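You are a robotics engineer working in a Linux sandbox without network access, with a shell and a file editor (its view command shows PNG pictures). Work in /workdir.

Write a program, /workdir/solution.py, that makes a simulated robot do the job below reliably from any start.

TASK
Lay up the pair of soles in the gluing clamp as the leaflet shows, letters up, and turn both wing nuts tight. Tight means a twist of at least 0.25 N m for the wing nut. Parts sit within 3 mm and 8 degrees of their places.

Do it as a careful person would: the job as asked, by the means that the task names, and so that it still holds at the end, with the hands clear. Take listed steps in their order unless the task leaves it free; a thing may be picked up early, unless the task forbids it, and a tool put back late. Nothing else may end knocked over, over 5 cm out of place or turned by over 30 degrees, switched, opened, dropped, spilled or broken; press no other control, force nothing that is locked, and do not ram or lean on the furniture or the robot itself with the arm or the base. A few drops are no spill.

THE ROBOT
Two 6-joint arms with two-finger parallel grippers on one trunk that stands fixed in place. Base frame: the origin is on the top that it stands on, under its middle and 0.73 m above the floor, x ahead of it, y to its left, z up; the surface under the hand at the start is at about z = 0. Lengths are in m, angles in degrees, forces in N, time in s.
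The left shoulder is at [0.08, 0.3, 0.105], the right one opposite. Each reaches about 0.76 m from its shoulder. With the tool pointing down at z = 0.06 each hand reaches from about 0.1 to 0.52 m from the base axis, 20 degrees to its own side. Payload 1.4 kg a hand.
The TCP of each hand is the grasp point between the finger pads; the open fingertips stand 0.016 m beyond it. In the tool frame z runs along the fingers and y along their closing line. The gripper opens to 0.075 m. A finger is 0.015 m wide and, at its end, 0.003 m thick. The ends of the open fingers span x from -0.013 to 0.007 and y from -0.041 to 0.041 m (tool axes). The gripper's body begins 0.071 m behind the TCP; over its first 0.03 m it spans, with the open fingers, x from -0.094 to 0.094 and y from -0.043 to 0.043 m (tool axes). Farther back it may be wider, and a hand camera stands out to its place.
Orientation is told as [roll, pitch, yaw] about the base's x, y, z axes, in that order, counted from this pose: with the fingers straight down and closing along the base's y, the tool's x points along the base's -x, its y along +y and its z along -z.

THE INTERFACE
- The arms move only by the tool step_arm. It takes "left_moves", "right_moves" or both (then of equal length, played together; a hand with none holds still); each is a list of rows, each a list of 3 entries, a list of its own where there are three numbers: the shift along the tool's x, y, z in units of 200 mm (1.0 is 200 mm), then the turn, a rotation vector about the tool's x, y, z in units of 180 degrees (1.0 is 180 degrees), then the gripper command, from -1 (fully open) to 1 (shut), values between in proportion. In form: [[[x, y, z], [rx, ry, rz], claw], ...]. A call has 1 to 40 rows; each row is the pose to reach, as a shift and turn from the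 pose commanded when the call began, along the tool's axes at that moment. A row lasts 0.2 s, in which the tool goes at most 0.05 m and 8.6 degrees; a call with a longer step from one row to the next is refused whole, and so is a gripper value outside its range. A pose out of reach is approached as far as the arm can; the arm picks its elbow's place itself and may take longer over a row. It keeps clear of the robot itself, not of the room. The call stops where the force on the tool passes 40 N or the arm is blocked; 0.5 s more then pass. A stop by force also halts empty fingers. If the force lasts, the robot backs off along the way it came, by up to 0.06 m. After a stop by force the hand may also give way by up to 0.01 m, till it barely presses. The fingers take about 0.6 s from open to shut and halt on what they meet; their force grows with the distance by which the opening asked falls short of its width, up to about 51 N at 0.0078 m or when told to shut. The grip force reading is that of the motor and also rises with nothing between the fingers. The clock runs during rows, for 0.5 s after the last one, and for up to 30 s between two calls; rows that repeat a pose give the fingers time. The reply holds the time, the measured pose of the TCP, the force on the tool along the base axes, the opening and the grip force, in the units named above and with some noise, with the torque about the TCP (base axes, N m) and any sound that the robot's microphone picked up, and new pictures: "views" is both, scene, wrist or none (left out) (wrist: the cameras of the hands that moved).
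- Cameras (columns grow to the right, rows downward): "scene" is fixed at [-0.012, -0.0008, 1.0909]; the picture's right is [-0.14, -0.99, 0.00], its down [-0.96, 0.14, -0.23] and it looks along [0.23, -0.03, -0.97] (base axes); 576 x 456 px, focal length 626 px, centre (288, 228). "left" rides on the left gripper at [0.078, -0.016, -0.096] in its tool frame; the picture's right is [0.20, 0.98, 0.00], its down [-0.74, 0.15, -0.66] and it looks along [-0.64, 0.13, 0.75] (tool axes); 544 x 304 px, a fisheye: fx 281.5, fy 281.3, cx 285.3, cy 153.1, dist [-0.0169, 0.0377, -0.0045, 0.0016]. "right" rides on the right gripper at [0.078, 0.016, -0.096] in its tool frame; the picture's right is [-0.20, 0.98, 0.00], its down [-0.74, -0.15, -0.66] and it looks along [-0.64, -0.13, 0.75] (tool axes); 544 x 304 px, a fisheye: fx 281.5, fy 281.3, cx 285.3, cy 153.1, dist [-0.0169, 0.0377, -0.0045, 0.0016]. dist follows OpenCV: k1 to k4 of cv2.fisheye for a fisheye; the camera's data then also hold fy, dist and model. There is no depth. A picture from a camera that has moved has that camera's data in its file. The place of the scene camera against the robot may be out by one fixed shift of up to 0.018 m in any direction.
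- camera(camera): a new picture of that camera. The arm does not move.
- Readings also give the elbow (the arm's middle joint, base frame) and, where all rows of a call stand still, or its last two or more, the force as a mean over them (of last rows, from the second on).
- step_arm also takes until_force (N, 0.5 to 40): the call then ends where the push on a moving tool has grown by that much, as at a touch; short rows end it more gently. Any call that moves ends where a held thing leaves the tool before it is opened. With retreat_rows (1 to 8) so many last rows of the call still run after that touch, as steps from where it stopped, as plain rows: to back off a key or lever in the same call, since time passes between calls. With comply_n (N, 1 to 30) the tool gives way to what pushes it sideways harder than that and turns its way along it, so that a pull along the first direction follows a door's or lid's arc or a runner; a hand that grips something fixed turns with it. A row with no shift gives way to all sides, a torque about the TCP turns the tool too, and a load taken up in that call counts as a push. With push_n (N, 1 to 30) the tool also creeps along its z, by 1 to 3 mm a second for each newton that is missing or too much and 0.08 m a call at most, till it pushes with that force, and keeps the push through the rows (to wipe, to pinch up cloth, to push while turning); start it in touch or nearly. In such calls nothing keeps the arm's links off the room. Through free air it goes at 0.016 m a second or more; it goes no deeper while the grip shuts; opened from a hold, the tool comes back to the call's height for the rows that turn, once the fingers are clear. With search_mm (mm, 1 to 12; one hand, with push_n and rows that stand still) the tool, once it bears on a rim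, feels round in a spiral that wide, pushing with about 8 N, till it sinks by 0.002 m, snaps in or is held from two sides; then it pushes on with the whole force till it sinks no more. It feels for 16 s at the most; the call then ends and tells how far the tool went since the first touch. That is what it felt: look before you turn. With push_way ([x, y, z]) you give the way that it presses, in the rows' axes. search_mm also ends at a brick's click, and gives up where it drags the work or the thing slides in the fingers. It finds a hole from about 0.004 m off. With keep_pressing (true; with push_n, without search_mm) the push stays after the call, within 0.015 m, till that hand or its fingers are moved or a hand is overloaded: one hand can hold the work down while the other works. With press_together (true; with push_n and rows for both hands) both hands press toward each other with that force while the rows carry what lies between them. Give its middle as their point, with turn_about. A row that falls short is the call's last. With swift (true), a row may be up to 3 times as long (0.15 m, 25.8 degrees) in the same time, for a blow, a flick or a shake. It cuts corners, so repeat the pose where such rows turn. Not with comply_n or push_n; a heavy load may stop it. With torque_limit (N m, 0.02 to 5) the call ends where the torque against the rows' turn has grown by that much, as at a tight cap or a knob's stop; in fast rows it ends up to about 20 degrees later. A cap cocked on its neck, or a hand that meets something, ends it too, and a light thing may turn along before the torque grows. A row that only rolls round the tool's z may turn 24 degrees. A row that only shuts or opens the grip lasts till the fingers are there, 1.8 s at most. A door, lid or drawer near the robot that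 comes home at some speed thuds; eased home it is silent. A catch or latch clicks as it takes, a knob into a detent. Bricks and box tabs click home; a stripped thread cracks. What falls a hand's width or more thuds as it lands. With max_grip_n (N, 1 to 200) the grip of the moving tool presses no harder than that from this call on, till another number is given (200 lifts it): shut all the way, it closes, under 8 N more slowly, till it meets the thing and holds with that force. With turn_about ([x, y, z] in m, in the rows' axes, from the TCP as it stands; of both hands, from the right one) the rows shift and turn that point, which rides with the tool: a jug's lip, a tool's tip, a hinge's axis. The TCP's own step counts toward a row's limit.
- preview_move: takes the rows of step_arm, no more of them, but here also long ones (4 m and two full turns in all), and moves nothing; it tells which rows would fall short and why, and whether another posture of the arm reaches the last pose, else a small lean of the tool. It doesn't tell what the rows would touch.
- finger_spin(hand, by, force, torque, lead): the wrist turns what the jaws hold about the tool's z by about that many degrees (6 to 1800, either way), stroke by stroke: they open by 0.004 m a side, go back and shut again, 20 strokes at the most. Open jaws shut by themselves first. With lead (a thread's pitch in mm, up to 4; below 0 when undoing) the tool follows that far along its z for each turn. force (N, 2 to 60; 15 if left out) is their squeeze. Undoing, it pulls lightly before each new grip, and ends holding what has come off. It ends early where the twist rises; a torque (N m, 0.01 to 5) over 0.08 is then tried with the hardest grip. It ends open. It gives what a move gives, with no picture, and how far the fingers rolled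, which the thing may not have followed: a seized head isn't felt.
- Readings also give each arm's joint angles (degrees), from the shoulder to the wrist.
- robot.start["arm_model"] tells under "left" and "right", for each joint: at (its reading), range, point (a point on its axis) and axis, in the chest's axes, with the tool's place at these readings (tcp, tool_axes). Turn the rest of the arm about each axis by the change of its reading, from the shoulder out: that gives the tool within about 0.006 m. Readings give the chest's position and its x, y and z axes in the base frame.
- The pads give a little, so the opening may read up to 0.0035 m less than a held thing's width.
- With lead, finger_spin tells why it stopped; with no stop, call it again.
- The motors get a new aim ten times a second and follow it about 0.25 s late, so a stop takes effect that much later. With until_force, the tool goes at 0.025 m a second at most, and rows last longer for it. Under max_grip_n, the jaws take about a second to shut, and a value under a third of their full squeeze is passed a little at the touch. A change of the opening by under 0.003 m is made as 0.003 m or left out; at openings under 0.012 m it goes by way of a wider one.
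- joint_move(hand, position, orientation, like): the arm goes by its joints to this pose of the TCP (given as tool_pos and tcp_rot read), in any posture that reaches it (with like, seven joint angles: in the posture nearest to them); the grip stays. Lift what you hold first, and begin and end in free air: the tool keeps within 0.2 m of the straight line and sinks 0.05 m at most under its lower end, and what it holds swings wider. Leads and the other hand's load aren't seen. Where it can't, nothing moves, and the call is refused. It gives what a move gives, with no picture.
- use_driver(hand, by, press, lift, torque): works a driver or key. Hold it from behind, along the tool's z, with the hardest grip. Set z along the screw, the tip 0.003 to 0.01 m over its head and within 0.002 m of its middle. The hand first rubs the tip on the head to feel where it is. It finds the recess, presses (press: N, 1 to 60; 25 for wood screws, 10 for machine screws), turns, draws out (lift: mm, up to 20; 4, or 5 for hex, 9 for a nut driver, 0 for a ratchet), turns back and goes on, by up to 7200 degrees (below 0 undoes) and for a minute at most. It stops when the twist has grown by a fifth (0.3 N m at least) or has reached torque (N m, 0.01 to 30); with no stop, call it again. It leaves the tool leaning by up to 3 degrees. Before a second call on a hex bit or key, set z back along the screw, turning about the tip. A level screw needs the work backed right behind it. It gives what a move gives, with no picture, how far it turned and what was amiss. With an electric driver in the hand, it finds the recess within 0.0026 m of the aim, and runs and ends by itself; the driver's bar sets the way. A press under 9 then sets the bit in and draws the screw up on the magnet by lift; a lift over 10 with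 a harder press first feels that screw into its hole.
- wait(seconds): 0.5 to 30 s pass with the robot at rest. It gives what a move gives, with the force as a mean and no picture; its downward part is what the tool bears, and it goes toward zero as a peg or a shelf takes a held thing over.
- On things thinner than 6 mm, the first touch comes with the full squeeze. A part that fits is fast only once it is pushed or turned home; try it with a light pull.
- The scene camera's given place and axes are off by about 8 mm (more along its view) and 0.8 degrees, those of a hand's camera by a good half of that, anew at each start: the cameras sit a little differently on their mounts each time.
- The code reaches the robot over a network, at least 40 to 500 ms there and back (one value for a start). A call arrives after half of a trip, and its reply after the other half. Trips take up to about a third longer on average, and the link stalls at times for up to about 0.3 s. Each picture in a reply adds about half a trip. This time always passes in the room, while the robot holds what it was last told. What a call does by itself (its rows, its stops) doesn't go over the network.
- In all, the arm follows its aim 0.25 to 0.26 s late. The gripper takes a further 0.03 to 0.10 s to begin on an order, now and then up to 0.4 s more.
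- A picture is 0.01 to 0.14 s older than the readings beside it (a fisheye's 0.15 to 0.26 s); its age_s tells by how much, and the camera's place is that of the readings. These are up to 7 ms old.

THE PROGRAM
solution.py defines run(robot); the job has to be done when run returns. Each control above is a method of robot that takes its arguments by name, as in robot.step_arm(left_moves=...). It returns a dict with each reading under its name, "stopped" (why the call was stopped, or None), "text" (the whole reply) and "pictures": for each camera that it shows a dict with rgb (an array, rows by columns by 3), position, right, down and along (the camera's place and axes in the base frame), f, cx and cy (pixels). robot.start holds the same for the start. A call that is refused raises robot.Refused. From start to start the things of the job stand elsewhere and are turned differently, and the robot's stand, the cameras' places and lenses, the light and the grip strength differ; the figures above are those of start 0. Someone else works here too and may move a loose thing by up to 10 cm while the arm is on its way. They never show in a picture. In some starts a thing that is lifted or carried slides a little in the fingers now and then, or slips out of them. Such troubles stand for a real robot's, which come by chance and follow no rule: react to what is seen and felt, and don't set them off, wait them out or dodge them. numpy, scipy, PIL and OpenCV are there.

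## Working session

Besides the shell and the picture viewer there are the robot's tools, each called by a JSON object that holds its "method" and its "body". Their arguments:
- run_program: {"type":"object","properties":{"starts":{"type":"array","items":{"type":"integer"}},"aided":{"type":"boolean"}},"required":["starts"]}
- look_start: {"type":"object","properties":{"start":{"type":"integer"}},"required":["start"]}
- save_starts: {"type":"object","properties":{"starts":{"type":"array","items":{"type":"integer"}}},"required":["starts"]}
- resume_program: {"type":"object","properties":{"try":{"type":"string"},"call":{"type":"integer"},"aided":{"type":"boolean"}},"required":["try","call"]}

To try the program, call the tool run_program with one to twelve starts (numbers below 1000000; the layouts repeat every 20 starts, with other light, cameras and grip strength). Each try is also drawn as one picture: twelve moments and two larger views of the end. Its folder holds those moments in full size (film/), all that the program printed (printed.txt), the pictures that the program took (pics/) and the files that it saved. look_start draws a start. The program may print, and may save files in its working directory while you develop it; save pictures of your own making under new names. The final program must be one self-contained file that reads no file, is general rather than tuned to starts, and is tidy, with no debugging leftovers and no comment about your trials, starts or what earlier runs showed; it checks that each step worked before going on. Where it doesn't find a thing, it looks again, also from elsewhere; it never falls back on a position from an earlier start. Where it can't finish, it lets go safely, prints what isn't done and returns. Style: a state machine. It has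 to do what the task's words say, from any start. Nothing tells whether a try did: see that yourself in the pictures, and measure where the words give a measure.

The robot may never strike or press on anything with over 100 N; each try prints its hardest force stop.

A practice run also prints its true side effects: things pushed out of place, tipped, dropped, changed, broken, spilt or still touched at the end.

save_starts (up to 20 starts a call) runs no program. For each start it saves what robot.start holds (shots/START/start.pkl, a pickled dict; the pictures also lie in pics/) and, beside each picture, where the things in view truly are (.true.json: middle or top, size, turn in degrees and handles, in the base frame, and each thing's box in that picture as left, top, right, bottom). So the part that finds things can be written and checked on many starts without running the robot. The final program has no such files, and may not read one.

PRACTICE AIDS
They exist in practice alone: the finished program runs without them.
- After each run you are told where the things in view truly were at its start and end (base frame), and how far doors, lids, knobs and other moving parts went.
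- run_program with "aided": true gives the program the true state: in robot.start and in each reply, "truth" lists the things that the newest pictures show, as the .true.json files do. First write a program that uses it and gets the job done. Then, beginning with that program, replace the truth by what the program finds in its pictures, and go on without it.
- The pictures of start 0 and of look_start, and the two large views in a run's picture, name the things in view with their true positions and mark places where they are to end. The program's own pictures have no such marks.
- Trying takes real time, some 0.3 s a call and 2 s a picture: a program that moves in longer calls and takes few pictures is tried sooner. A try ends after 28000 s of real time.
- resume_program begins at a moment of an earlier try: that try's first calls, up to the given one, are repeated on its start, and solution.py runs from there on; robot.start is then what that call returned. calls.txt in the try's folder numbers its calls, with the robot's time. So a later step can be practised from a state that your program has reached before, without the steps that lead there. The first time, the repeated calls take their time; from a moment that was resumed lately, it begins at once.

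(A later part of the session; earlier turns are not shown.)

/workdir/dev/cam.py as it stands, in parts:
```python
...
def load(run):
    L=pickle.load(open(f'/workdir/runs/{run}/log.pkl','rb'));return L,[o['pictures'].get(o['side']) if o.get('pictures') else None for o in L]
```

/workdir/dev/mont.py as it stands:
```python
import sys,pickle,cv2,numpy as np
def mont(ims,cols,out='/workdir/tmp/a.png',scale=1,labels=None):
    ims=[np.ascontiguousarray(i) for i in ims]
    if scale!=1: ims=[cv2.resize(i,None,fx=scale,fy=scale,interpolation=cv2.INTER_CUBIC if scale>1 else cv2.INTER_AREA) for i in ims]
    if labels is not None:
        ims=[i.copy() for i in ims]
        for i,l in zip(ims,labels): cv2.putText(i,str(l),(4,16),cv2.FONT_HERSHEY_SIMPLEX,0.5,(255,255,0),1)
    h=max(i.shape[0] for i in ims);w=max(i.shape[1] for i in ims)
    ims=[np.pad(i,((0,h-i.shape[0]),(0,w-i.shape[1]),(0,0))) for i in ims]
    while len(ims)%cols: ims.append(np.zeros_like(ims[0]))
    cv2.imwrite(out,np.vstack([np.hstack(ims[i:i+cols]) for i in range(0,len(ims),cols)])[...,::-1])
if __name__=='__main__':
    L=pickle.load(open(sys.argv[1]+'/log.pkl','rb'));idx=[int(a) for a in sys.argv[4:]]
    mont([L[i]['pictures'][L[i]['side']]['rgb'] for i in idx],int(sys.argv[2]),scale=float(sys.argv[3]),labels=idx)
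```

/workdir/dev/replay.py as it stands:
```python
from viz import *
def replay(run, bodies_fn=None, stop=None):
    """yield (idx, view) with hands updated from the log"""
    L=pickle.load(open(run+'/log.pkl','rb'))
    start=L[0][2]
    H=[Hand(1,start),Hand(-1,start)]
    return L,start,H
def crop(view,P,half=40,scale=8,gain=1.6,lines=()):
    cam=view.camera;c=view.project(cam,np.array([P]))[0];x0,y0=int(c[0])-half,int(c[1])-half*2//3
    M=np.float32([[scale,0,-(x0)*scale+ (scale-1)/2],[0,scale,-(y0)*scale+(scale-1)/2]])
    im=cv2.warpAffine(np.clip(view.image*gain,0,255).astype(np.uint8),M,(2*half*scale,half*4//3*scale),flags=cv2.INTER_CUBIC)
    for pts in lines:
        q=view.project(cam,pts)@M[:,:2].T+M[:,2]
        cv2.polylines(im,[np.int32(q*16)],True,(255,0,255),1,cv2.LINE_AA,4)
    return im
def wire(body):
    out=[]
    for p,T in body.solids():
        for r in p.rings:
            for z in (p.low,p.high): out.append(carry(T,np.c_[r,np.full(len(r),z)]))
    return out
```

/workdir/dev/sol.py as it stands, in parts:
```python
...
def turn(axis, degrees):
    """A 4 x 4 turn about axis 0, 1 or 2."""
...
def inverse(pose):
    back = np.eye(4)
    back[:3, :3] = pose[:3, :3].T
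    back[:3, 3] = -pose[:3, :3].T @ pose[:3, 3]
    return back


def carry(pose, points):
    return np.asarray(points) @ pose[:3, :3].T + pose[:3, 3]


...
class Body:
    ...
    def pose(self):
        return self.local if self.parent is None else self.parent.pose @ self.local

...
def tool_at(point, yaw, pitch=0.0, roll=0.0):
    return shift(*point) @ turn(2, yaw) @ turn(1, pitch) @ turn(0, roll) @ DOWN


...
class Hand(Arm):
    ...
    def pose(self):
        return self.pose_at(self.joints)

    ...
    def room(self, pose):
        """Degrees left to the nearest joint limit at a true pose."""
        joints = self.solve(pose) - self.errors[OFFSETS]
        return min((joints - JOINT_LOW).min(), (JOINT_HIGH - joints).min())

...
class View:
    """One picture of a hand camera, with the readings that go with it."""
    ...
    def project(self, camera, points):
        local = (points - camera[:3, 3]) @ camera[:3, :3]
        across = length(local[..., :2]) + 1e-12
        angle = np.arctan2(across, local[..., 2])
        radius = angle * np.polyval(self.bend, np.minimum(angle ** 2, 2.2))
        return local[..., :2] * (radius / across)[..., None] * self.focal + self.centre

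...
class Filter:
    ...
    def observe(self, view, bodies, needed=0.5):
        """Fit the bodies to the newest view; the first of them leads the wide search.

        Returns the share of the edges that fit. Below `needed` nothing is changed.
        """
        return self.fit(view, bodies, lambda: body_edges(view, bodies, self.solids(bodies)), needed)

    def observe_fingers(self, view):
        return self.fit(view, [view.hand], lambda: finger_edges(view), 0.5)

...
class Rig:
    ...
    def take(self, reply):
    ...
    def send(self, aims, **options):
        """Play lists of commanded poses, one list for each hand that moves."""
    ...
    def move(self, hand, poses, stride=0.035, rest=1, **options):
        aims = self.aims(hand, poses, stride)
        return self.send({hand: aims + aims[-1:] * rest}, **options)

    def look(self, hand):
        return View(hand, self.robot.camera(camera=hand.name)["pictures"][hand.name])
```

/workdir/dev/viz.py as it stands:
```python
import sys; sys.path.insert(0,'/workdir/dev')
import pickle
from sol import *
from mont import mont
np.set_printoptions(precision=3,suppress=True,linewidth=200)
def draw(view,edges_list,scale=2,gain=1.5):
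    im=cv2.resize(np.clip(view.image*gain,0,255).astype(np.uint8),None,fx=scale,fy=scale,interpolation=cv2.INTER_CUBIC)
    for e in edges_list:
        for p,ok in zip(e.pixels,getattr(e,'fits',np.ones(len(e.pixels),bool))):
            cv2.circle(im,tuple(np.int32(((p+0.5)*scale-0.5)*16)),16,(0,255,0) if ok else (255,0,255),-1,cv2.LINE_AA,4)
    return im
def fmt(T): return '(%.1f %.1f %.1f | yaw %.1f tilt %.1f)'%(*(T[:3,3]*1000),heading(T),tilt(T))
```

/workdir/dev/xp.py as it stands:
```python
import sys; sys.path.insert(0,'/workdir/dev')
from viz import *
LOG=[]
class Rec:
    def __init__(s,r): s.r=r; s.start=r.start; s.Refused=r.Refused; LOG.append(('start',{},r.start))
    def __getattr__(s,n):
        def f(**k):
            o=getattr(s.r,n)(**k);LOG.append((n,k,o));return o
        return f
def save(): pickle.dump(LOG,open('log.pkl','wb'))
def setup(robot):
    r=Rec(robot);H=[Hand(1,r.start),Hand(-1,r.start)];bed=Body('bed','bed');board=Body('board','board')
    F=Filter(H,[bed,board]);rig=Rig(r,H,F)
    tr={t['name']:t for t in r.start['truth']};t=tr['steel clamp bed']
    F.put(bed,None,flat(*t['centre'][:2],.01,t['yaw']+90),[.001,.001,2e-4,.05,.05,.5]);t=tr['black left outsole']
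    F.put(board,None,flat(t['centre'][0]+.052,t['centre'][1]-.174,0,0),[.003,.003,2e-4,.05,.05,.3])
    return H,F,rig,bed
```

View /workdir/tmp/a.png

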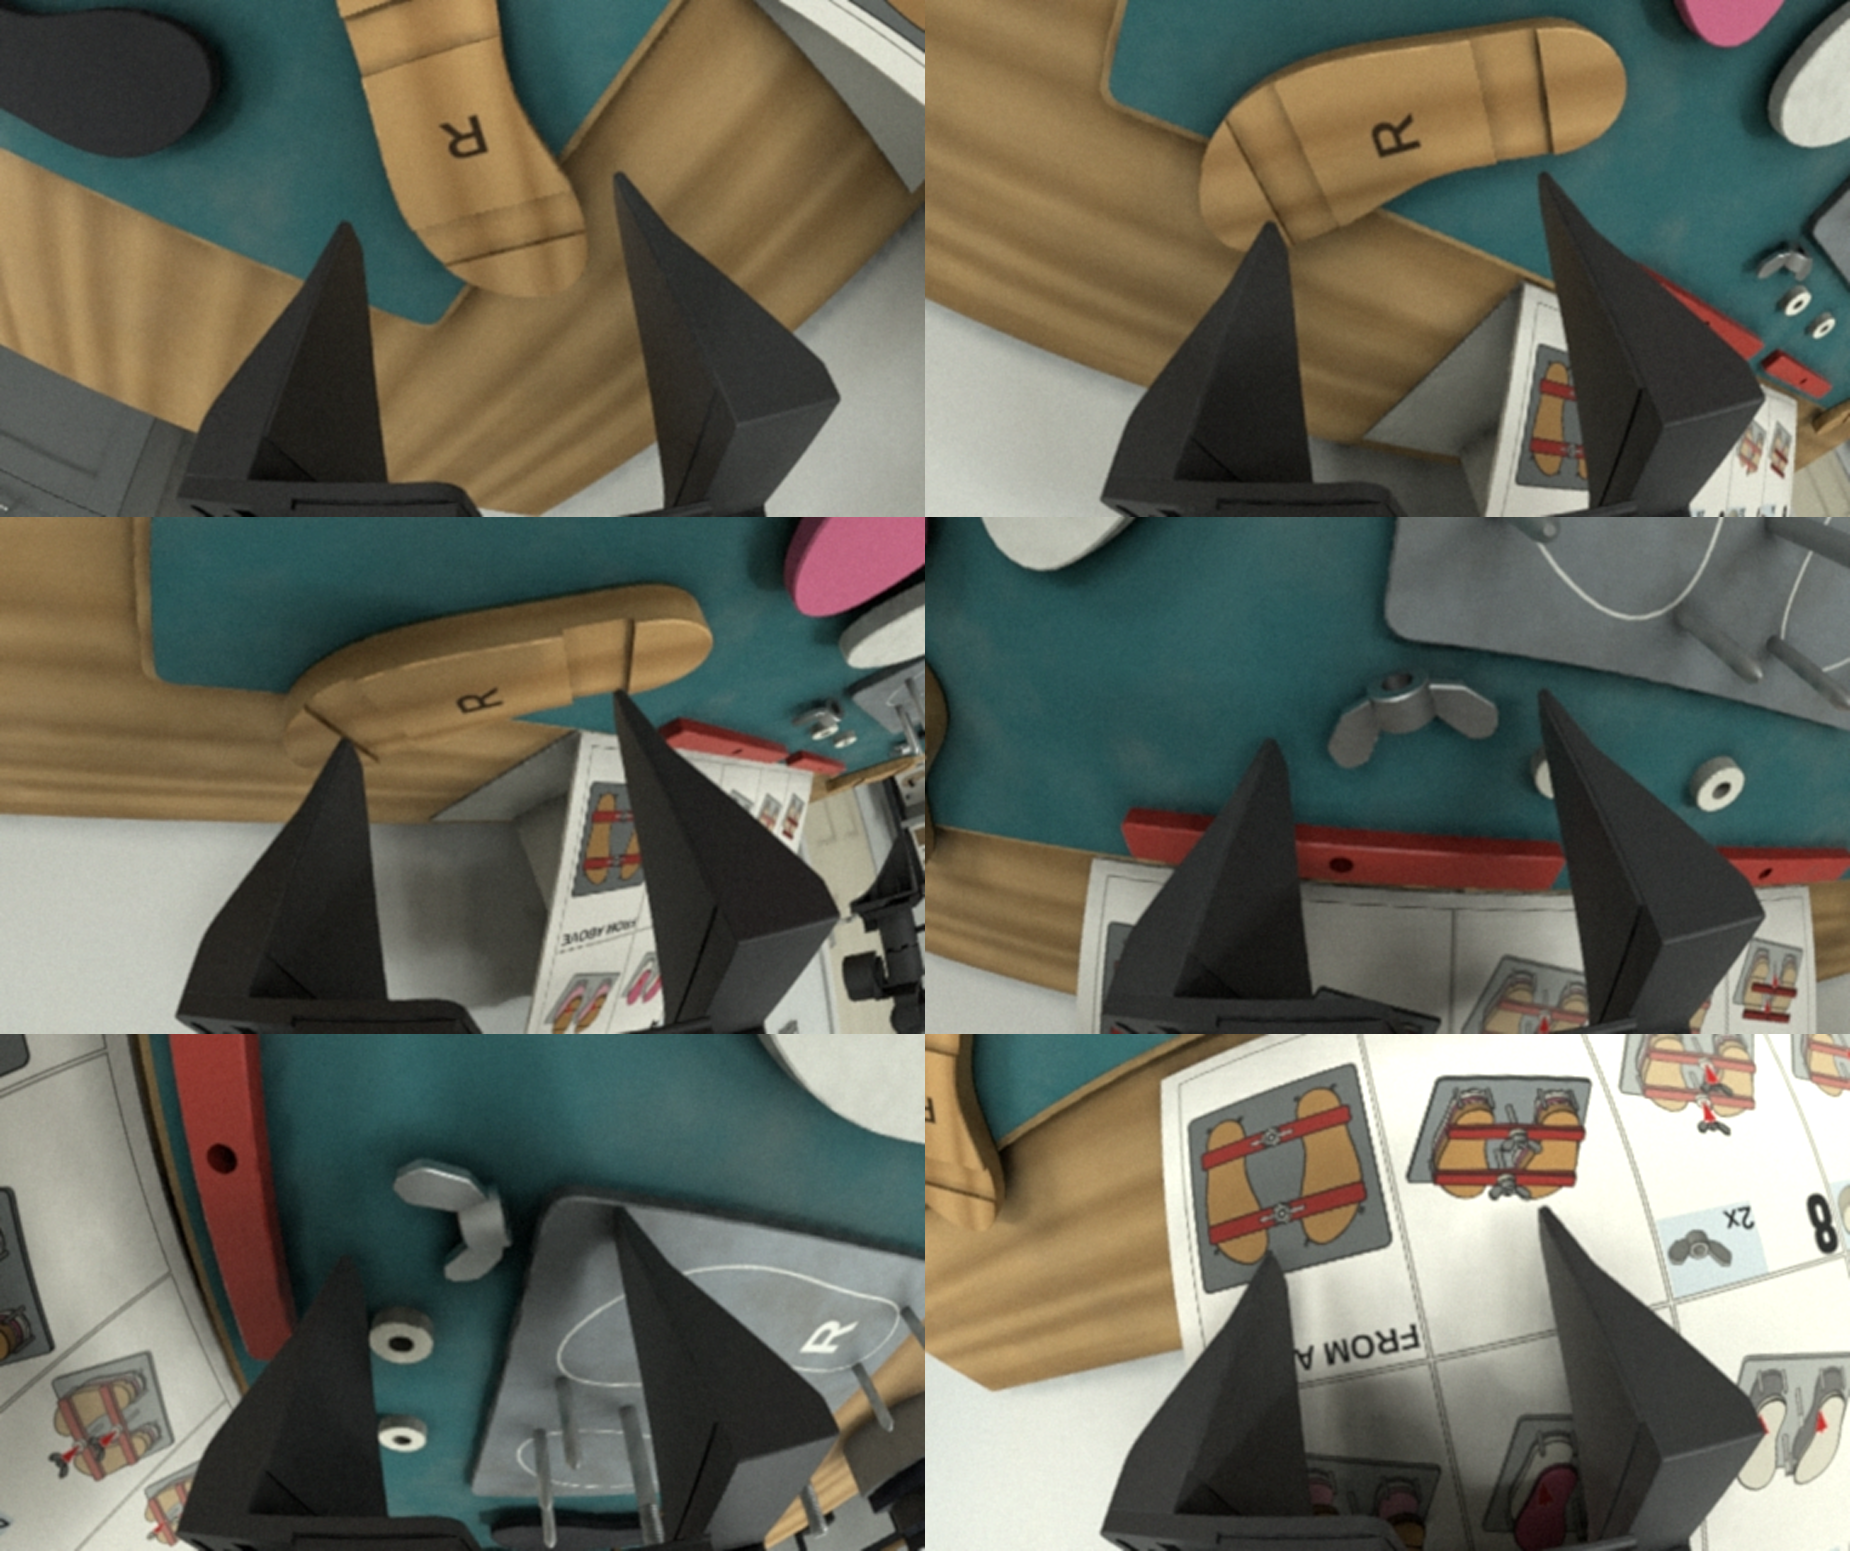

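```bash
cd /workdir && cat > solution.py <<'E'
import sys; sys.path.insert(0,'/workdir/dev')
from xp import *
def brief(o):
    return ' | '.join(l for l in o['text'].split('\n') if not l.startswith(('left','chest','right_joint','right_elbow','right joints')))
def run(robot):
  try:
    (L,R),F,rig,bed=setup(robot)
    def go(h,p,yaw,pitch=0,**k):
        T=tool_at(p,yaw,pitch)
        if h.room(T)<1: print('unreach',p,yaw); return
        rig.move(h,[T]);v=rig.look(h);q=F.observe(v,[bed]);print(h.name,p,yaw,'q%.2f'%q,fmt(h.pose));return v
    def say(tag): print(tag,fmt(inverse(bed.pose)@R.pose),brief(rig.reply))
    for yaw in (0,90): v=go(R,[.28,-.16,.135],yaw);F.observe_fingers(v)
    go(R,[.38,-.22,.11],90)
    R.claw=.035
    go(R,[.431,-.236,.06],90)
    rig.move(R,[tool_at([.431,-.236,.029],90)],stride=.01);say('down');rig.look(R)
    R.claw=0;rig.send({R:[R.command]*2},max_grip_n=30);say('grip');rig.look(R)
    rig.move(R,[tool_at([.431,-.236,.07],90),tool_at([.38,-.2,.12],60)]);say('lift')
    s=carry(bed.pose,[STUD_X,0,STUD_TOP])
    go(R,s+[0,0,.03],-60+180)
    go(R,s+[0,0,.024],120)
    go(R,s+[0,0,.024],120)
    rig.move(R,[tool_at(s+[0,0,.008],120)],stride=.002,until_force=4);say('touch');rig.look(R)
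    rig.send({R:[R.command]*5},push_n=5);say('push');rig.look(R)
    for k in range(4):
        c=R.command=R.reading.copy()
        rig.send({R:[c@turn(2,7.5*(j+1)) for j in range(6)]},push_n=5);say('turn');
    rig.look(R)
    R.command=R.reading.copy();R.claw=.07;rig.send({R:[R.command]*2});say('open');rig.look(R)
    z=R.pose[2,3]
    for k in range(3):
        rig.move(R,[tool_at([s[0],s[1],z],a) for a in (0,60,120)]);say('back');rig.look(R)
        R.claw=0;rig.send({R:[R.command]*2},max_grip_n=30);say('grip')
        for k in range(2):
            c=R.command=R.reading.copy()
            rig.send({R:[c@turn(2,7.5*(j+1)) for j in range(12)]},push_n=5);say('turn');
        R.command=R.reading.copy();R.claw=.07;rig.send({R:[R.command]*2});say('open');rig.look(R)
        z=R.pose[2,3]
    rig.move(R,[tool_at([s[0],s[1],z],a) for a in (0,60,120)]);say('back');rig.look(R)
    for k in range(2):
        o=rig.take(rig.robot.finger_spin(hand='right',by=360,lead=1.25,force=20,torque=.3));say('spin');rig.look(R)
  finally: save()
E
```

```text
(no output)
```

{"method": "run_program", "body": {"starts": [4], "aided": true}}

```text
start 4: the program ran to its end; ended at 165 s after 57 calls; force stops 0; side effects: clamp nut1 is still touched; picture: runs/008_start4/film.png
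truly, at the start (base frame, m): steel clamp bed middle [0.293, -0.116, 0.049], turned -90.0 degrees; black left outsole middle [0.291, 0.058, 0.021], turned -3.0 degrees; white left midsole middle [0.291, -0.292, 0.022], turned 2.0 degrees; pink left footbed middle [0.291, 0.156, 0.021], turned -2.0 degrees; left wooden pressure pad middle [0.452, 0.212, 0.019], turned 90.0 degrees; black right outsole middle [0.291, -0.485, 0.021], turned 3.0 degrees; white right midsole middle [0.291, 0.257, 0.022], turned -2.0 degrees; pink right footbed middle [0.291, -0.387, 0.021], turned 2.0 degrees; right wooden pressure pad middle [0.48, -0.447, 0.019], turned 136.0 degrees; red clamp bar middle [0.48, -0.011, 0.015], turned -90.0 degrees; white nylon washer middle [0.416, -0.294, 0.014], turned -126.0 degrees; red clamp bar middle [0.48, -0.221, 0.015], turned -90.0 degrees; white nylon washer middle [0.419, -0.1, 0.014], turned 26.0 degrees; wing nut middle [0.431, 0.004, 0.022], turned -90.0 degrees; wing nut middle [0.431, -0.236, 0.022], turned -90.0 degrees; teal work board middle [0.343, -0.116, 0.009], turned -90.0 degrees
truly, at the end (base frame, m): steel clamp bed middle [0.293, -0.116, 0.049], turned -90.0 degrees; black left outsole middle [0.291, 0.058, 0.021], turned -3.0 degrees; white left midsole middle [0.291, -0.292, 0.022], turned 2.0 degrees; pink left footbed middle [0.291, 0.156, 0.021], turned -2.0 degrees; left wooden pressure pad middle [0.452, 0.212, 0.019], turned 90.0 degrees; black right outsole middle [0.291, -0.485, 0.021], turned 3.0 degrees; white right midsole middle [0.291, 0.257, 0.022], turned -2.0 degrees; pink right footbed middle [0.291, -0.387, 0.021], turned 2.0 degrees; right wooden pressure pad middle [0.48, -0.447, 0.019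], turned 136.0 degrees; red clamp bar middle [0.48, -0.011, 0.015], turned -90.0 degrees; white nylon washer middle [0.416, -0.294, 0.014], turned -126.0 degrees; red clamp bar middle [0.48, -0.221, 0.015], turned -90.0 degrees; white nylon washer middle [0.419, -0.1, 0.014], turned 26.0 degrees; wing nut middle [0.431, 0.004, 0.022], turned -90.0 degrees; wing nut middle [0.335, -0.116, 0.091], turned 107.0 degrees; teal work board middle [0.343, -0.116, 0.009], turned -90.0 degrees
t_tcp_rot: [2.3, -1.1, -58.3] | right_contact_force: [-1.6, -0.6, -0.8] | right_mean force: [0.36, -0.7, 1.12] | right_torque: [-0.04, 0.0, -0.04] | right_width: 0.0704 | right_grip_force: 0.1
back (44.2 4.3 75.1 | yaw -59.9 tilt 178.9) clock: 87.3 | right_tool_pos: [0.3379, -0.1066, 0.0885] | right_tcp_rot: [-2.6, 0.5, 120.8] | right_contact_force: [2.9, 1.3, 0.3] | right_torque: [0.0, 0.0, -0.02] | right_width: 0.0704 | right_grip_force: 0.2
grip (40.7 3.1 75.9 | yaw -59.8 tilt 179.3) clock: 91.4 | right_tool_pos: [0.3344, -0.1078, 0.0892] | right_tcp_rot: [-2.0, 0.6, 120.8] | right_contact_force: [4.7, 3.5, 4.8] | right_mean force: [-0.12, -0.86, 0.21] | right_torque: [-0.05, 0.13, -0.05] | right_width: 0.0154 | right_grip_force: 27.2
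turn (42.6 2.3 73.8 | yaw -148.9 tilt 179.7) clock: 94.7 | right_tool_pos: [0.3361, -0.1098, 0.0849] | right_tcp_rot: [-1.4, -2.0, 31.8] | right_contact_force: [3.1, 0.8, 9.3] | right_torque: [0.04, 0.09, 0.11] | right_width: 0.0153 | right_grip_force: 27.2
turn (42.6 1.0 73.3 | yaw 120.9 tilt 179.8) clock: 98.0 | right_tool_pos: [0.3355, -0.1118, 0.0842] | right_tcp_rot: [1.8, -1.8, -58.5] | right_contact_force: [-2.1, -6.1, 5.8] | right_torque: [0.05, 0.0, 0.11] | right_width: 0.0154 | right_grip_force: 27.4
open (45.1 4.9 71.1 | yaw 120.6 tilt 178.9) clock: 99.7 | right_tool_pos: [0.338, -0.1079, 0.082] | right_tcp_rot: [2.4, -1.0, -58.8] | right_contact_force: [0.3, -0.7, 0.2] | right_mean force: [-0.85, -1.76, 0.86] | right_torque: [-0.06, -0.01, 0.08] | right_width: 0.0701 | right_grip_force: 0.1
back (45.2 6.1 69.9 | yaw -59.7 tilt 178.5) clock: 106.2 | right_tool_pos: [0.3389, -0.1048, 0.0833] | right_tcp_rot: [-2.7, 0.0, 121.0] | right_contact_force: [2.5, 1.2, 0.4] | right_torque: [0.02, -0.02, -0.01] | right_width: 0.0701 | right_grip_force: 0.1
spin (43.2 -2.9 68.6 | yaw 88.4 tilt 177.4) clock: 140.3 | right_tool_pos: [0.336, -0.1156, 0.0802] | right_tcp_rot: [2.0, 1.9, -90.8] | right_contact_force: [1.1, 2.0, 1.4] | right_torque: [-0.1, 0.04, -0.02] | right_width: 0.015 | right_grip_force: 17.1 | fingers rolled: 193.0 | strokes: 5 | stopped: the arm has no room for the strokes
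spin (42.7 -2.7 66.9 | yaw 93.1 tilt 177.2) clock: 164.7 | right_tool_pos: [0.3355, -0.1155, 0.0783] | right_tcp_rot: [2.0, 1.8, -86.1] | right_contact_force: [1.5, -0.2, 1.9] | right_torque: [0.04, 0.02, 0.03] | right_width: 0.015 | right_grip_force: 16.1 | fingers rolled: 3.0 | strokes: 3 | stopped: the arm has no room for the strokes
```

```bash
cd /workdir && cat runs/008_start4/printed.txt | sed 's/right_//g; s/contact_force/F/; s/tool_pos/p/' | cut -c1-260; cat >> dev/replay.py <<'E'
def sheet(run,idx=None,cols=3,scale=1.0,gain=1.4):
    L=pickle.load(open(run+'/log.pkl','rb'))
    pics=[(i,list(o['pictures'].values())[0]) for i,(n,k,o) in enumerate(L) if i and o.get('pictures')]
    if isinstance(idx,slice): pics=pics[idx]
    elif idx is not None: pics=[p for p in pics if p[0] in idx]
    mont([np.clip(p['rgb']*gain,0,255).astype(np.uint8) for i,p in pics],cols,scale=scale,labels=[i for i,_ in pics])
E
cd dev; python3 -c "
from replay import *
sheet('../runs/008_start4',slice(4,19))"
```

```text
right [0.28, -0.16, 0.135] 0 q0.99 (276.0 -164.4 136.5 | yaw 179.2 tilt 177.2)
right [0.28, -0.16, 0.135] 90 q1.00 (280.3 -162.7 133.6 | yaw -90.8 tilt 179.7)
right [0.38, -0.22, 0.11] 90 q0.81 (378.5 -218.0 113.1 | yaw -90.6 tilt 179.6)
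right [0.431, -0.236, 0.06] 90 q0.90 (429.8 -235.5 59.7 | yaw -90.5 tilt 179.7)
down (141.5 -117.9 20.0 | yaw -89.1 tilt 179.8) clock: 13.8 | p: [0.4354, -0.2325, 0.033] | tcp_rot: [-1.8, 1.1, 91.4] | F: [1.1, 1.7, 0.7] | torque: [0.01, 0.06, -0.03] | width: 0.035 | grip_force: 0.1
grip (141.5 -118.2 19.4 | yaw -89.2 tilt 179.7) clock: 16.5 | p: [0.4354, -0.2328, 0.0324] | tcp_rot: [-1.7, 1.1, 91.4] | F: [0.2, 0.0, 1.3] | mean force: [-0.15, 0.14, 0.09] | torque: [-0.03, 0.0, 0.0] | width: 0.0161 | grip_force: 26.5
lift (90.0 -83.7 110.0 | yaw -119.0 tilt 179.9) clock: 19.4 | p: [0.3837, -0.1979, 0.122] | tcp_rot: [-2.3, -0.2, 61.5] | F: [-0.7, -1.5, -0.1] | torque: [0.05, 0.02, 0.03] | width: 0.0161 | grip_force: 25.9
right [ 0.334 -0.117  0.118] 120 q0.92 (334.7 -118.2 116.6 | yaw -60.5 tilt 179.6)
right [ 0.334 -0.117  0.112] 120 q0.90 (334.0 -117.3 111.2 | yaw -60.3 tilt 179.7)
right [ 0.334 -0.117  0.112] 120 q0.91 (333.4 -116.3 111.2 | yaw -60.1 tilt 179.7)
touch (42.3 0.1 99.6 | yaw -59.0 tilt 179.8) clock: 28.1 | p: [0.3355, -0.1099, 0.1134] | tcp_rot: [-1.8, 1.4, 121.7] | F: [0.0, -1.5, -0.7] | torque: [0.02, -0.02, -0.04] | width: 0.0159 | grip_force: 26.4 | stopped in row 3 (right hand): the force on the too
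push (42.3 0.1 92.2 | yaw -59.1 tilt 179.8) clock: 30.6 | p: [0.3356, -0.11, 0.1059] | tcp_rot: [-1.8, 1.2, 121.7] | F: [-2.9, -0.8, 2.6] | mean force: [0.6, 0.93, 1.76] | torque: [0.03, 0.01, 0.01] | width: 0.0159 | grip_force: 26.0
turn (42.8 0.2 91.8 | yaw -103.5 tilt 179.6) clock: 33.2 | p: [0.3362, -0.1106, 0.1042] | tcp_rot: [-2.6, -0.6, 77.3] | F: [2.9, 4.0, 9.4] | torque: [0.0, 0.12, 0.07] | width: 0.0159 | grip_force: 26.0
turn (43.2 0.2 91.3 | yaw -148.4 tilt 179.2) clock: 35.3 | p: [0.3365, -0.1115, 0.1026] | tcp_rot: [-1.7, -2.4, 32.4] | F: [4.3, 3.2, 9.6] | torque: [0.01, 0.11, 0.07] | width: 0.0159 | grip_force: 25.5
turn (42.7 0.9 91.0 | yaw 167.0 tilt 179.6) clock: 37.4 | p: [0.3357, -0.1115, 0.1017] | tcp_rot: [0.1, -2.6, -12.3] | F: [2.5, 1.6, 5.4] | torque: [0.04, 0.04, 0.1] | width: 0.0159 | grip_force: 25.8
turn (42.9 0.3 90.5 | yaw 121.6 tilt 179.6) clock: 39.5 | p: [0.3356, -0.1124, 0.1015] | tcp_rot: [1.8, -1.6, -57.8] | F: [4.1, 1.0, 7.2] | torque: [-0.05, 0.07, 0.03] | width: 0.0159 | grip_force: 25.6
open (43.1 0.1 90.8 | yaw 121.6 tilt 179.7) clock: 42.2 | p: [0.3358, -0.1126, 0.1017] | tcp_rot: [1.8, -1.7, -57.8] | F: [0.2, 0.2, -0.2] | mean force: [-0.08, -0.31, 0.22] | torque: [-0.04, 0.0, -0.02] | width: 0.0697 | grip_force: 0.0
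back (42.4 1.9 88.0 | yaw -59.8 tilt 179.6) clock: 48.6 | p: [0.336, -0.109, 0.1013] | tcp_rot: [-1.9, 0.9, 120.9] | F: [2.2, 1.2, 2.1] | torque: [-0.04, -0.03, -0.04] | width: 0.0697 | grip_force: 0.1
grip (41.0 2.0 88.7 | yaw -59.6 tilt 179.6) clock: 52.7 | p: [0.3346, -0.1089, 0.102] | tcp_rot: [-1.7, 1.0, 121.1] | F: [2.5, 0.8, 1.0] | mean force: [0.3, -0.06, 0.2] | torque: [0.01, 0.08, -0.02] | width: 0.0159 | grip_force: 26.7
turn (42.5 1.3 86.6 | yaw -148.8 tilt 179.7) clock: 56.0 | p: [0.336, -0.1108, 0.0977] | tcp_rot: [-1.6, -2.0, 31.9] | F: [-2.3, -2.9, 2.2] | torque: [-0.01, -0.04, 0.07] | width: 0.0159 | grip_force: 25.9
turn (42.4 0.8 85.8 | yaw 120.8 tilt 179.6) clock: 59.8 | p: [0.3352, -0.112, 0.0967] | tcp_rot: [1.8, -1.5, -58.5] | F: [2.7, -1.3, 8.2] | torque: [-0.12, 0.06, 0.06] | width: 0.0158 | grip_force: 28.5
open (42.4 0.5 85.8 | yaw 120.9 tilt 179.7) clock: 61.9 | p: [0.3352, -0.1123, 0.0967] | tcp_rot: [1.8, -1.6, -58.5] | F: [-1.1, -0.9, 0.7] | mean force: [-0.35, -0.6, 0.0] | torque: [-0.01, -0.04, 0.02] | width: 0.0703 | grip_force: 0.1
back (43.6 3.3 83.2 | yaw -59.6 tilt 179.4) clock: 68.4 | p: [0.3372, -0.1076, 0.0965] | tcp_rot: [-2.1, 0.7, 121.1] | F: [-1.7, -1.9, -1.4] | torque: [-0.02, -0.01, 0.0] | width: 0.0703 | grip_force: 0.1
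grip (41.3 2.1 83.0 | yaw -59.5 tilt 179.6) clock: 72.5 | p: [0.335, -0.1088, 0.0963] | tcp_rot: [-1.8, 0.9, 121.2] | F: [2.6, 2.5, 1.8] | mean force: [1.23, 0.97, 0.39] | torque: [-0.1, 0.06, -0.07] | width: 0.0159 | grip_force: 28.5
turn (42.4 1.7 80.6 | yaw -148.5 tilt 179.6) clock: 75.8 | p: [0.3359, -0.1104, 0.0917] | tcp_rot: [-1.6, -2.0, 32.2] | F: [1.2, 0.3, 9.8] | torque: [-0.09, 0.14, 0.09] | width: 0.0155 | grip_force: 26.5
turn (42.2 1.0 80.3 | yaw 121.4 tilt 179.8) clock: 79.1 | p: [0.3351, -0.1118, 0.0912] | tcp_rot: [1.5, -1.6, -58.0] | F: [2.2, -2.7, 7.0] | torque: [0.13, -0.04, 0.08] | width: 0.0155 | grip_force: 26.4
open (44.1 4.2 77.5 | yaw 121.0 tilt 178.9) clock: 80.8 | p: [0.337, -0.1086, 0.0884] | tcp_rot: [2.3, -1.1, -58.3] | F: [-1.6, -0.6, -0.8] | mean force: [0.36, -0.7, 1.12] | torque: [-0.04, 0.0, -0.04] | width: 0.0704 | grip_force: 0.1
back (44.2 4.3 75.1 | yaw -59.9 tilt 178.9) clock: 87.3 | p: [0.3379, -0.1066, 0.0885] | tcp_rot: [-2.6, 0.5, 120.8] | F: [2.9, 1.3, 0.3] | torque: [0.0, 0.0, -0.02] | width: 0.0704 | grip_force: 0.2
grip (40.7 3.1 75.9 | yaw -59.8 tilt 179.3) clock: 91.4 | p: [0.3344, -0.1078, 0.0892] | tcp_rot: [-2.0, 0.6, 120.8] | F: [4.7, 3.5, 4.8] | mean force: [-0.12, -0.86, 0.21] | torque: [-0.05, 0.13, -0.05] | width: 0.0154 | grip_force: 27.2
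turn (42.6 2.3 73.8 | yaw -148.9 tilt 179.7) clock: 94.7 | p: [0.3361, -0.1098, 0.0849] | tcp_rot: [-1.4, -2.0, 31.8] | F: [3.1, 0.8, 9.3] | torque: [0.04, 0.09, 0.11] | width: 0.0153 | grip_force: 27.2
turn (42.6 1.0 73.3 | yaw 120.9 tilt 179.8) clock: 98.0 | p: [0.3355, -0.1118, 0.0842] | tcp_rot: [1.8, -1.8, -58.5] | F: [-2.1, -6.1, 5.8] | torque: [0.05, 0.0, 0.11] | width: 0.0154 | grip_force: 27.4
open (45.1 4.9 71.1 | yaw 120.6 tilt 178.9) clock: 99.7 | p: [0.338, -0.1079, 0.082] | tcp_rot: [2.4, -1.0, -58.8] | F: [0.3, -0.7, 0.2] | mean force: [-0.85, -1.76, 0.86] | torque: [-0.06, -0.01, 0.08] | width: 0.0701 | grip_force: 0.1
back (45.2 6.1 69.9 | yaw -59.7 tilt 178.5) clock: 106.2 | p: [0.3389, -0.1048, 0.0833] | tcp_rot: [-2.7, 0.0, 121.0] | F: [2.5, 1.2, 0.4] | torque: [0.02, -0.02, -0.01] | width: 0.0701 | grip_force: 0.1
spin (43.2 -2.9 68.6 | yaw 88.4 tilt 177.4) clock: 140.3 | p: [0.336, -0.1156, 0.0802] | tcp_rot: [2.0, 1.9, -90.8] | F: [1.1, 2.0, 1.4] | torque: [-0.1, 0.04, -0.02] | width: 0.015 | grip_force: 17.1 | fingers rolled: 193.0 | strokes: 5 | stopped: the arm has
spin (42.7 -2.7 66.9 | yaw 93.1 tilt 177.2) clock: 164.7 | p: [0.3355, -0.1155, 0.0783] | tcp_rot: [2.0, 1.8, -86.1] | F: [1.5, -0.2, 1.9] | torque: [0.04, 0.02, 0.03] | width: 0.015 | grip_force: 16.1 | fingers rolled: 3.0 | strokes: 3 | stopped: the arm has 
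```

View /workdir/tmp/a.png

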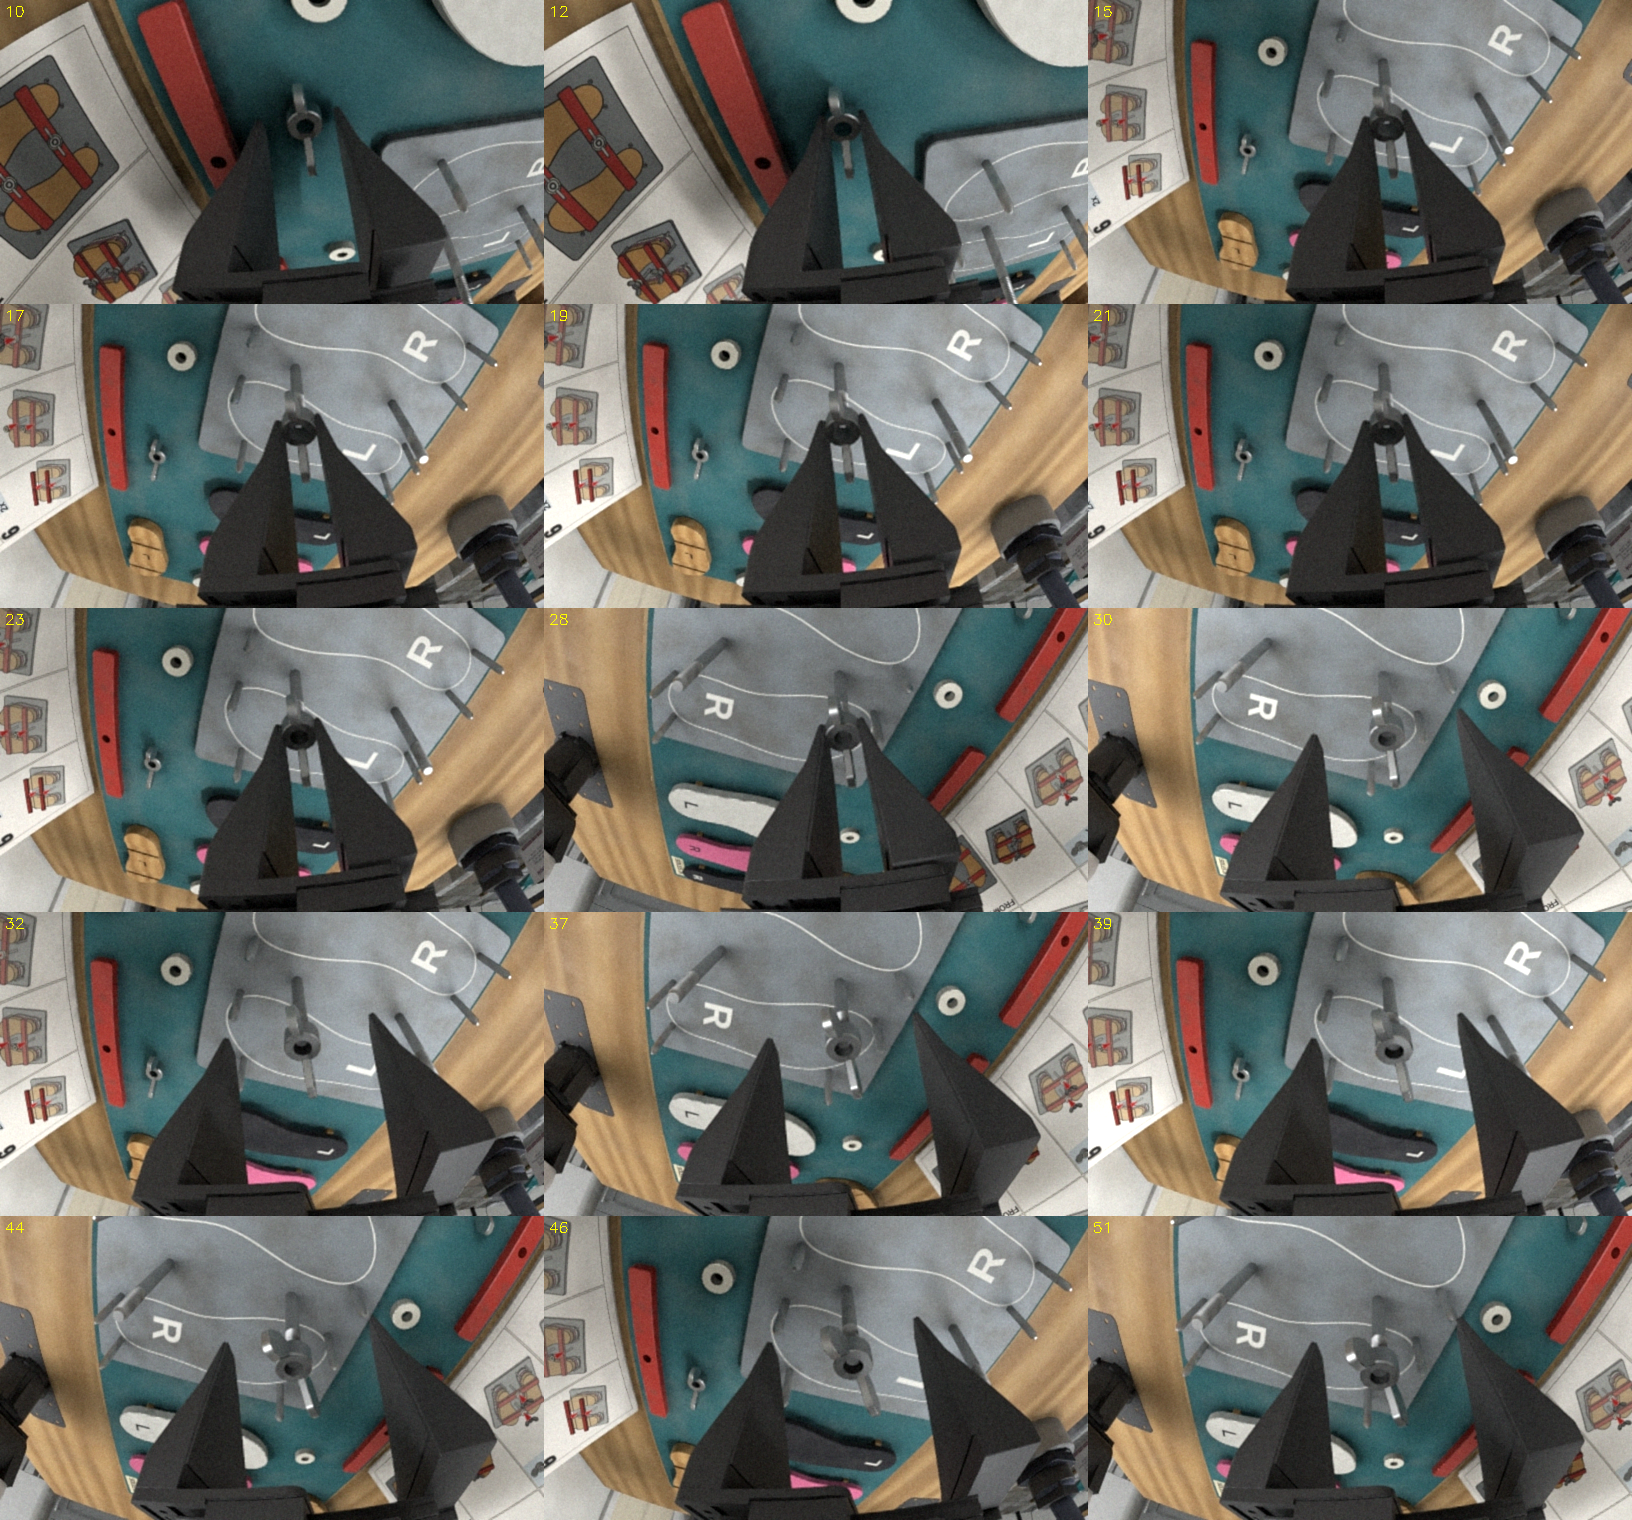

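```bash
cd /workdir && cat > dev/truth.py <<'E'
from viz import *
import json,glob
def layout(s):
    out=[]
    for f in sorted(glob.glob(f'/workdir/shots/{s}/pics/*.true.json')):
        d=json.load(open(f)); d=d if isinstance(d,list) else d.get('things',d.get('truth'))
        for t in d:
            if not any(t['name']==o['name'] and np.allclose(t['centre'],o['centre'],atol=.003) for o in out): out.append(t)
    return out
E
cd dev; python3 - <<'E'
from truth import *
for s in range(20):
    T=layout(s); g=lambda n:[t for t in T if n in t['name']]
    f=lambda t:'(%d %d %d y%d t%d)'%(*(np.array(t['centre'])*1000),t['yaw'],t['tilt'])
    print(s,len(T),'bed',*map(f,g('bed')[:1] if 'steel' in g('bed')[0]['name'] else g('steel')),'nuts',*map(f,g('nut')),'wash',*['(%d %d)'%tuple(np.array(t['centre'][:2])*1000) for t in g('washer')],'pads',*[t['name'][0]+f(t) for t in g('pad')])
print([t for t in layout(0) if 'leaf' in t['name']]); print([t for t in layout(3) if 'nut' in t['name']])
E
cd ..; python3 - <<'E'
import sys; sys.path.insert(0,'dev')
from replay import *
V=pickle.load(open('tmp/nutviews.pkl','rb'));ims=[]
for i in (100,104):
    im,cam,f,c,b=V[i];v=View.__new__(View);v.focal,v.centre,v.bend=f,c,b
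    im=cv2.resize(np.clip(im*1.5,0,255).astype(np.uint8),None,fx=1.6,fy=1.6)
    for d,col in ((.192,(255,0,255)),(.12,(0,255,0))):
        P=np.array([[.514,-.34,0],[.514+d,-.34,.265],[.514+d,.08,.265],[.514,.08,0],[.514,-.34,0]])
        pts=np.vstack([np.linspace(a,b_,30) for a,b_ in zip(P,P[1:])])
        cv2.polylines(im,[np.int32(v.project(cam,pts)*1.6)],False,col,1)
    ims.append(im)
mont(ims,2)
E
```

```text
0 16 bed (188 -64 49 y-84 t0) nuts (357 109 19 y-176 t90) (371 -229 19 y96 t90) wash (381 0) (378 -55) pads l(421 248 19 y-84 t0) r(430 -373 19 y-26 t0)
1 16 bed (293 -116 49 y-90 t0) nuts (431 4 22 y-90 t0) (404 -120 18 y179 t90) wash (431 -81) (392 82) pads l(454 274 19 y-63 t0) r(475 -436 19 y7 t0)
2 16 bed (293 -116 49 y-90 t0) nuts (410 69 19 y78 t90) (431 -236 22 y-90 t0) wash (431 -81) (431 -151) pads l(452 212 19 y90 t0) r(479 -507 19 y161 t0)
3 16 bed (243 -66 49 y-90 t0) nuts (352 145 19 y70 t90) (365 -156 19 y113 t90) wash (381 -31) (381 -101) pads l(416 287 19 y143 t0) r(414 -393 19 y-45 t0)
4 16 bed (293 -116 49 y-90 t0) nuts (431 4 22 y-90 t0) (431 -236 22 y-90 t0) wash (416 -294) (419 -100) pads l(452 212 19 y90 t0) r(480 -447 19 y136 t0)
5 16 bed (293 -116 49 y-90 t0) nuts (431 4 22 y-90 t0) (412 -276 19 y147 t90) wash (415 -327) (419 99) pads l(475 233 19 y27 t0) r(487 -453 19 y-167 t0)
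6 16 bed (243 -66 49 y-90 t0) nuts (381 54 22 y-90 t0) (374 -231 19 y88 t90) wash (374 124) (366 -282) pads l(415 291 19 y-110 t0) r(389 -426 19 y-90 t0)
7 16 bed (293 -116 49 y-90 t0) nuts (418 53 19 y-74 t90) (431 -236 22 y-90 t0) wash (422 -38) (431 -151) pads l(469 253 19 y112 t0) r(470 -487 19 y105 t0)
8 16 bed (293 -116 49 y-90 t0) nuts (431 4 22 y-90 t0) (421 -281 19 y-50 t90) wash (417 -49) (409 -115) pads l(452 212 19 y90 t0) r(455 -466 19 y-101 t0)
9 16 bed (254 -82 49 y2 t0) nuts (431 4 22 y-90 t0) (431 -236 22 y-90 t0) wash (431 -81) (431 -151) pads l(476 233 19 y164 t0) r(492 -479 19 y179 t0)
10 16 bed (293 -116 49 y-90 t0) nuts (399 67 19 y-107 t90) (413 -261 19 y-166 t90) wash (431 -81) (431 -151) pads l(475 246 19 y33 t0) r(452 -444 19 y-90 t0)
11 16 bed (293 -116 49 y-90 t0) nuts (431 4 22 y-90 t0) (415 -199 19 y47 t90) wash (395 77) (396 -295) pads l(485 249 19 y-49 t0) r(464 -424 19 y-35 t0)
12 16 bed (293 -166 49 y-90 t0) nuts (422 34 19 y70 t90) (431 -286 22 y-90 t0) wash (394 -362) (431 -201) pads l(473 161 19 y-152 t0) r(458 -481 19 y44 t0)
13 16 bed (293 -66 49 y-90 t0) nuts (431 54 22 y-90 t0) (431 -186 22 y-90 t0) wash (406 -81) (419 -236) pads l(465 301 19 y52 t0) r(477 -344 19 y177 t0)
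14 16 bed (293 -16 49 y-90 t0) nuts (414 192 19 y95 t90) (431 -136 22 y-90 t0) wash (431 19) (414 89) pads l(452 312 19 y90 t0) r(438 -318 19 y-86 t0)
15 16 bed (214 -108 49 y178 t0) nuts (410 44 19 y-173 t90) (406 -305 19 y-45 t90) wash (431 -81) (431 -151) pads l(477 211 19 y140 t0) r(489 -465 19 y157 t0)
16 16 bed (293 -116 49 y-90 t0) nuts (414 -53 19 y47 t90) (428 -233 19 y89 t90) wash (405 -174) (402 92) pads l(452 212 19 y90 t0) r(452 -444 19 y-90 t0)
17 16 bed (243 -66 49 y-90 t0) nuts (381 54 22 y-90 t0) (381 -186 22 y-90 t0) wash (374 -44) (375 -103) pads l(420 298 19 y88 t0) r(402 -394 19 y-90 t0)
18 16 bed (293 -116 49 y-90 t0) nuts (406 -57 18 y161 t90) (424 -241 19 y-104 t90) wash (406 -305) (431 -151) pads l(452 212 19 y90 t0) r(452 -490 19 y-69 t0)
19 16 bed (209 -102 49 y-96 t0) nuts (424 64 19 y-50 t90) (417 -202 19 y76 t90) wash (403 -97) (431 -151) pads l(469 259 19 y153 t0) r(452 -444 19 y-90 t0)
[{'name': 'clamp leaflet', 'centre': [0.56, -0.08, 0.133], 'size': [0.42, 0.193, 0.265], 'yaw': -90.0, 'tilt': 0, 'foot_top_z': [0.0, 0.265], 'box': [-39, 21, 175, 429]}]
[{'name': 'wing nut', 'centre': [0.352, 0.145, 0.019], 'size': [0.049, 0.017, 0.023], 'yaw': 70.0, 'tilt': 90, 'foot_top_z': [0.01, 0.027], 'box': [74, -49, 145, 15]}, {'name': 'wing nut', 'centre': [0.365, -0.156, 0.019], 'size': [0.049, 0.017, 0.023], 'yaw': 113.0, 'tilt': 90, 'foot_top_z': [0.01, 0.027]}]
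```

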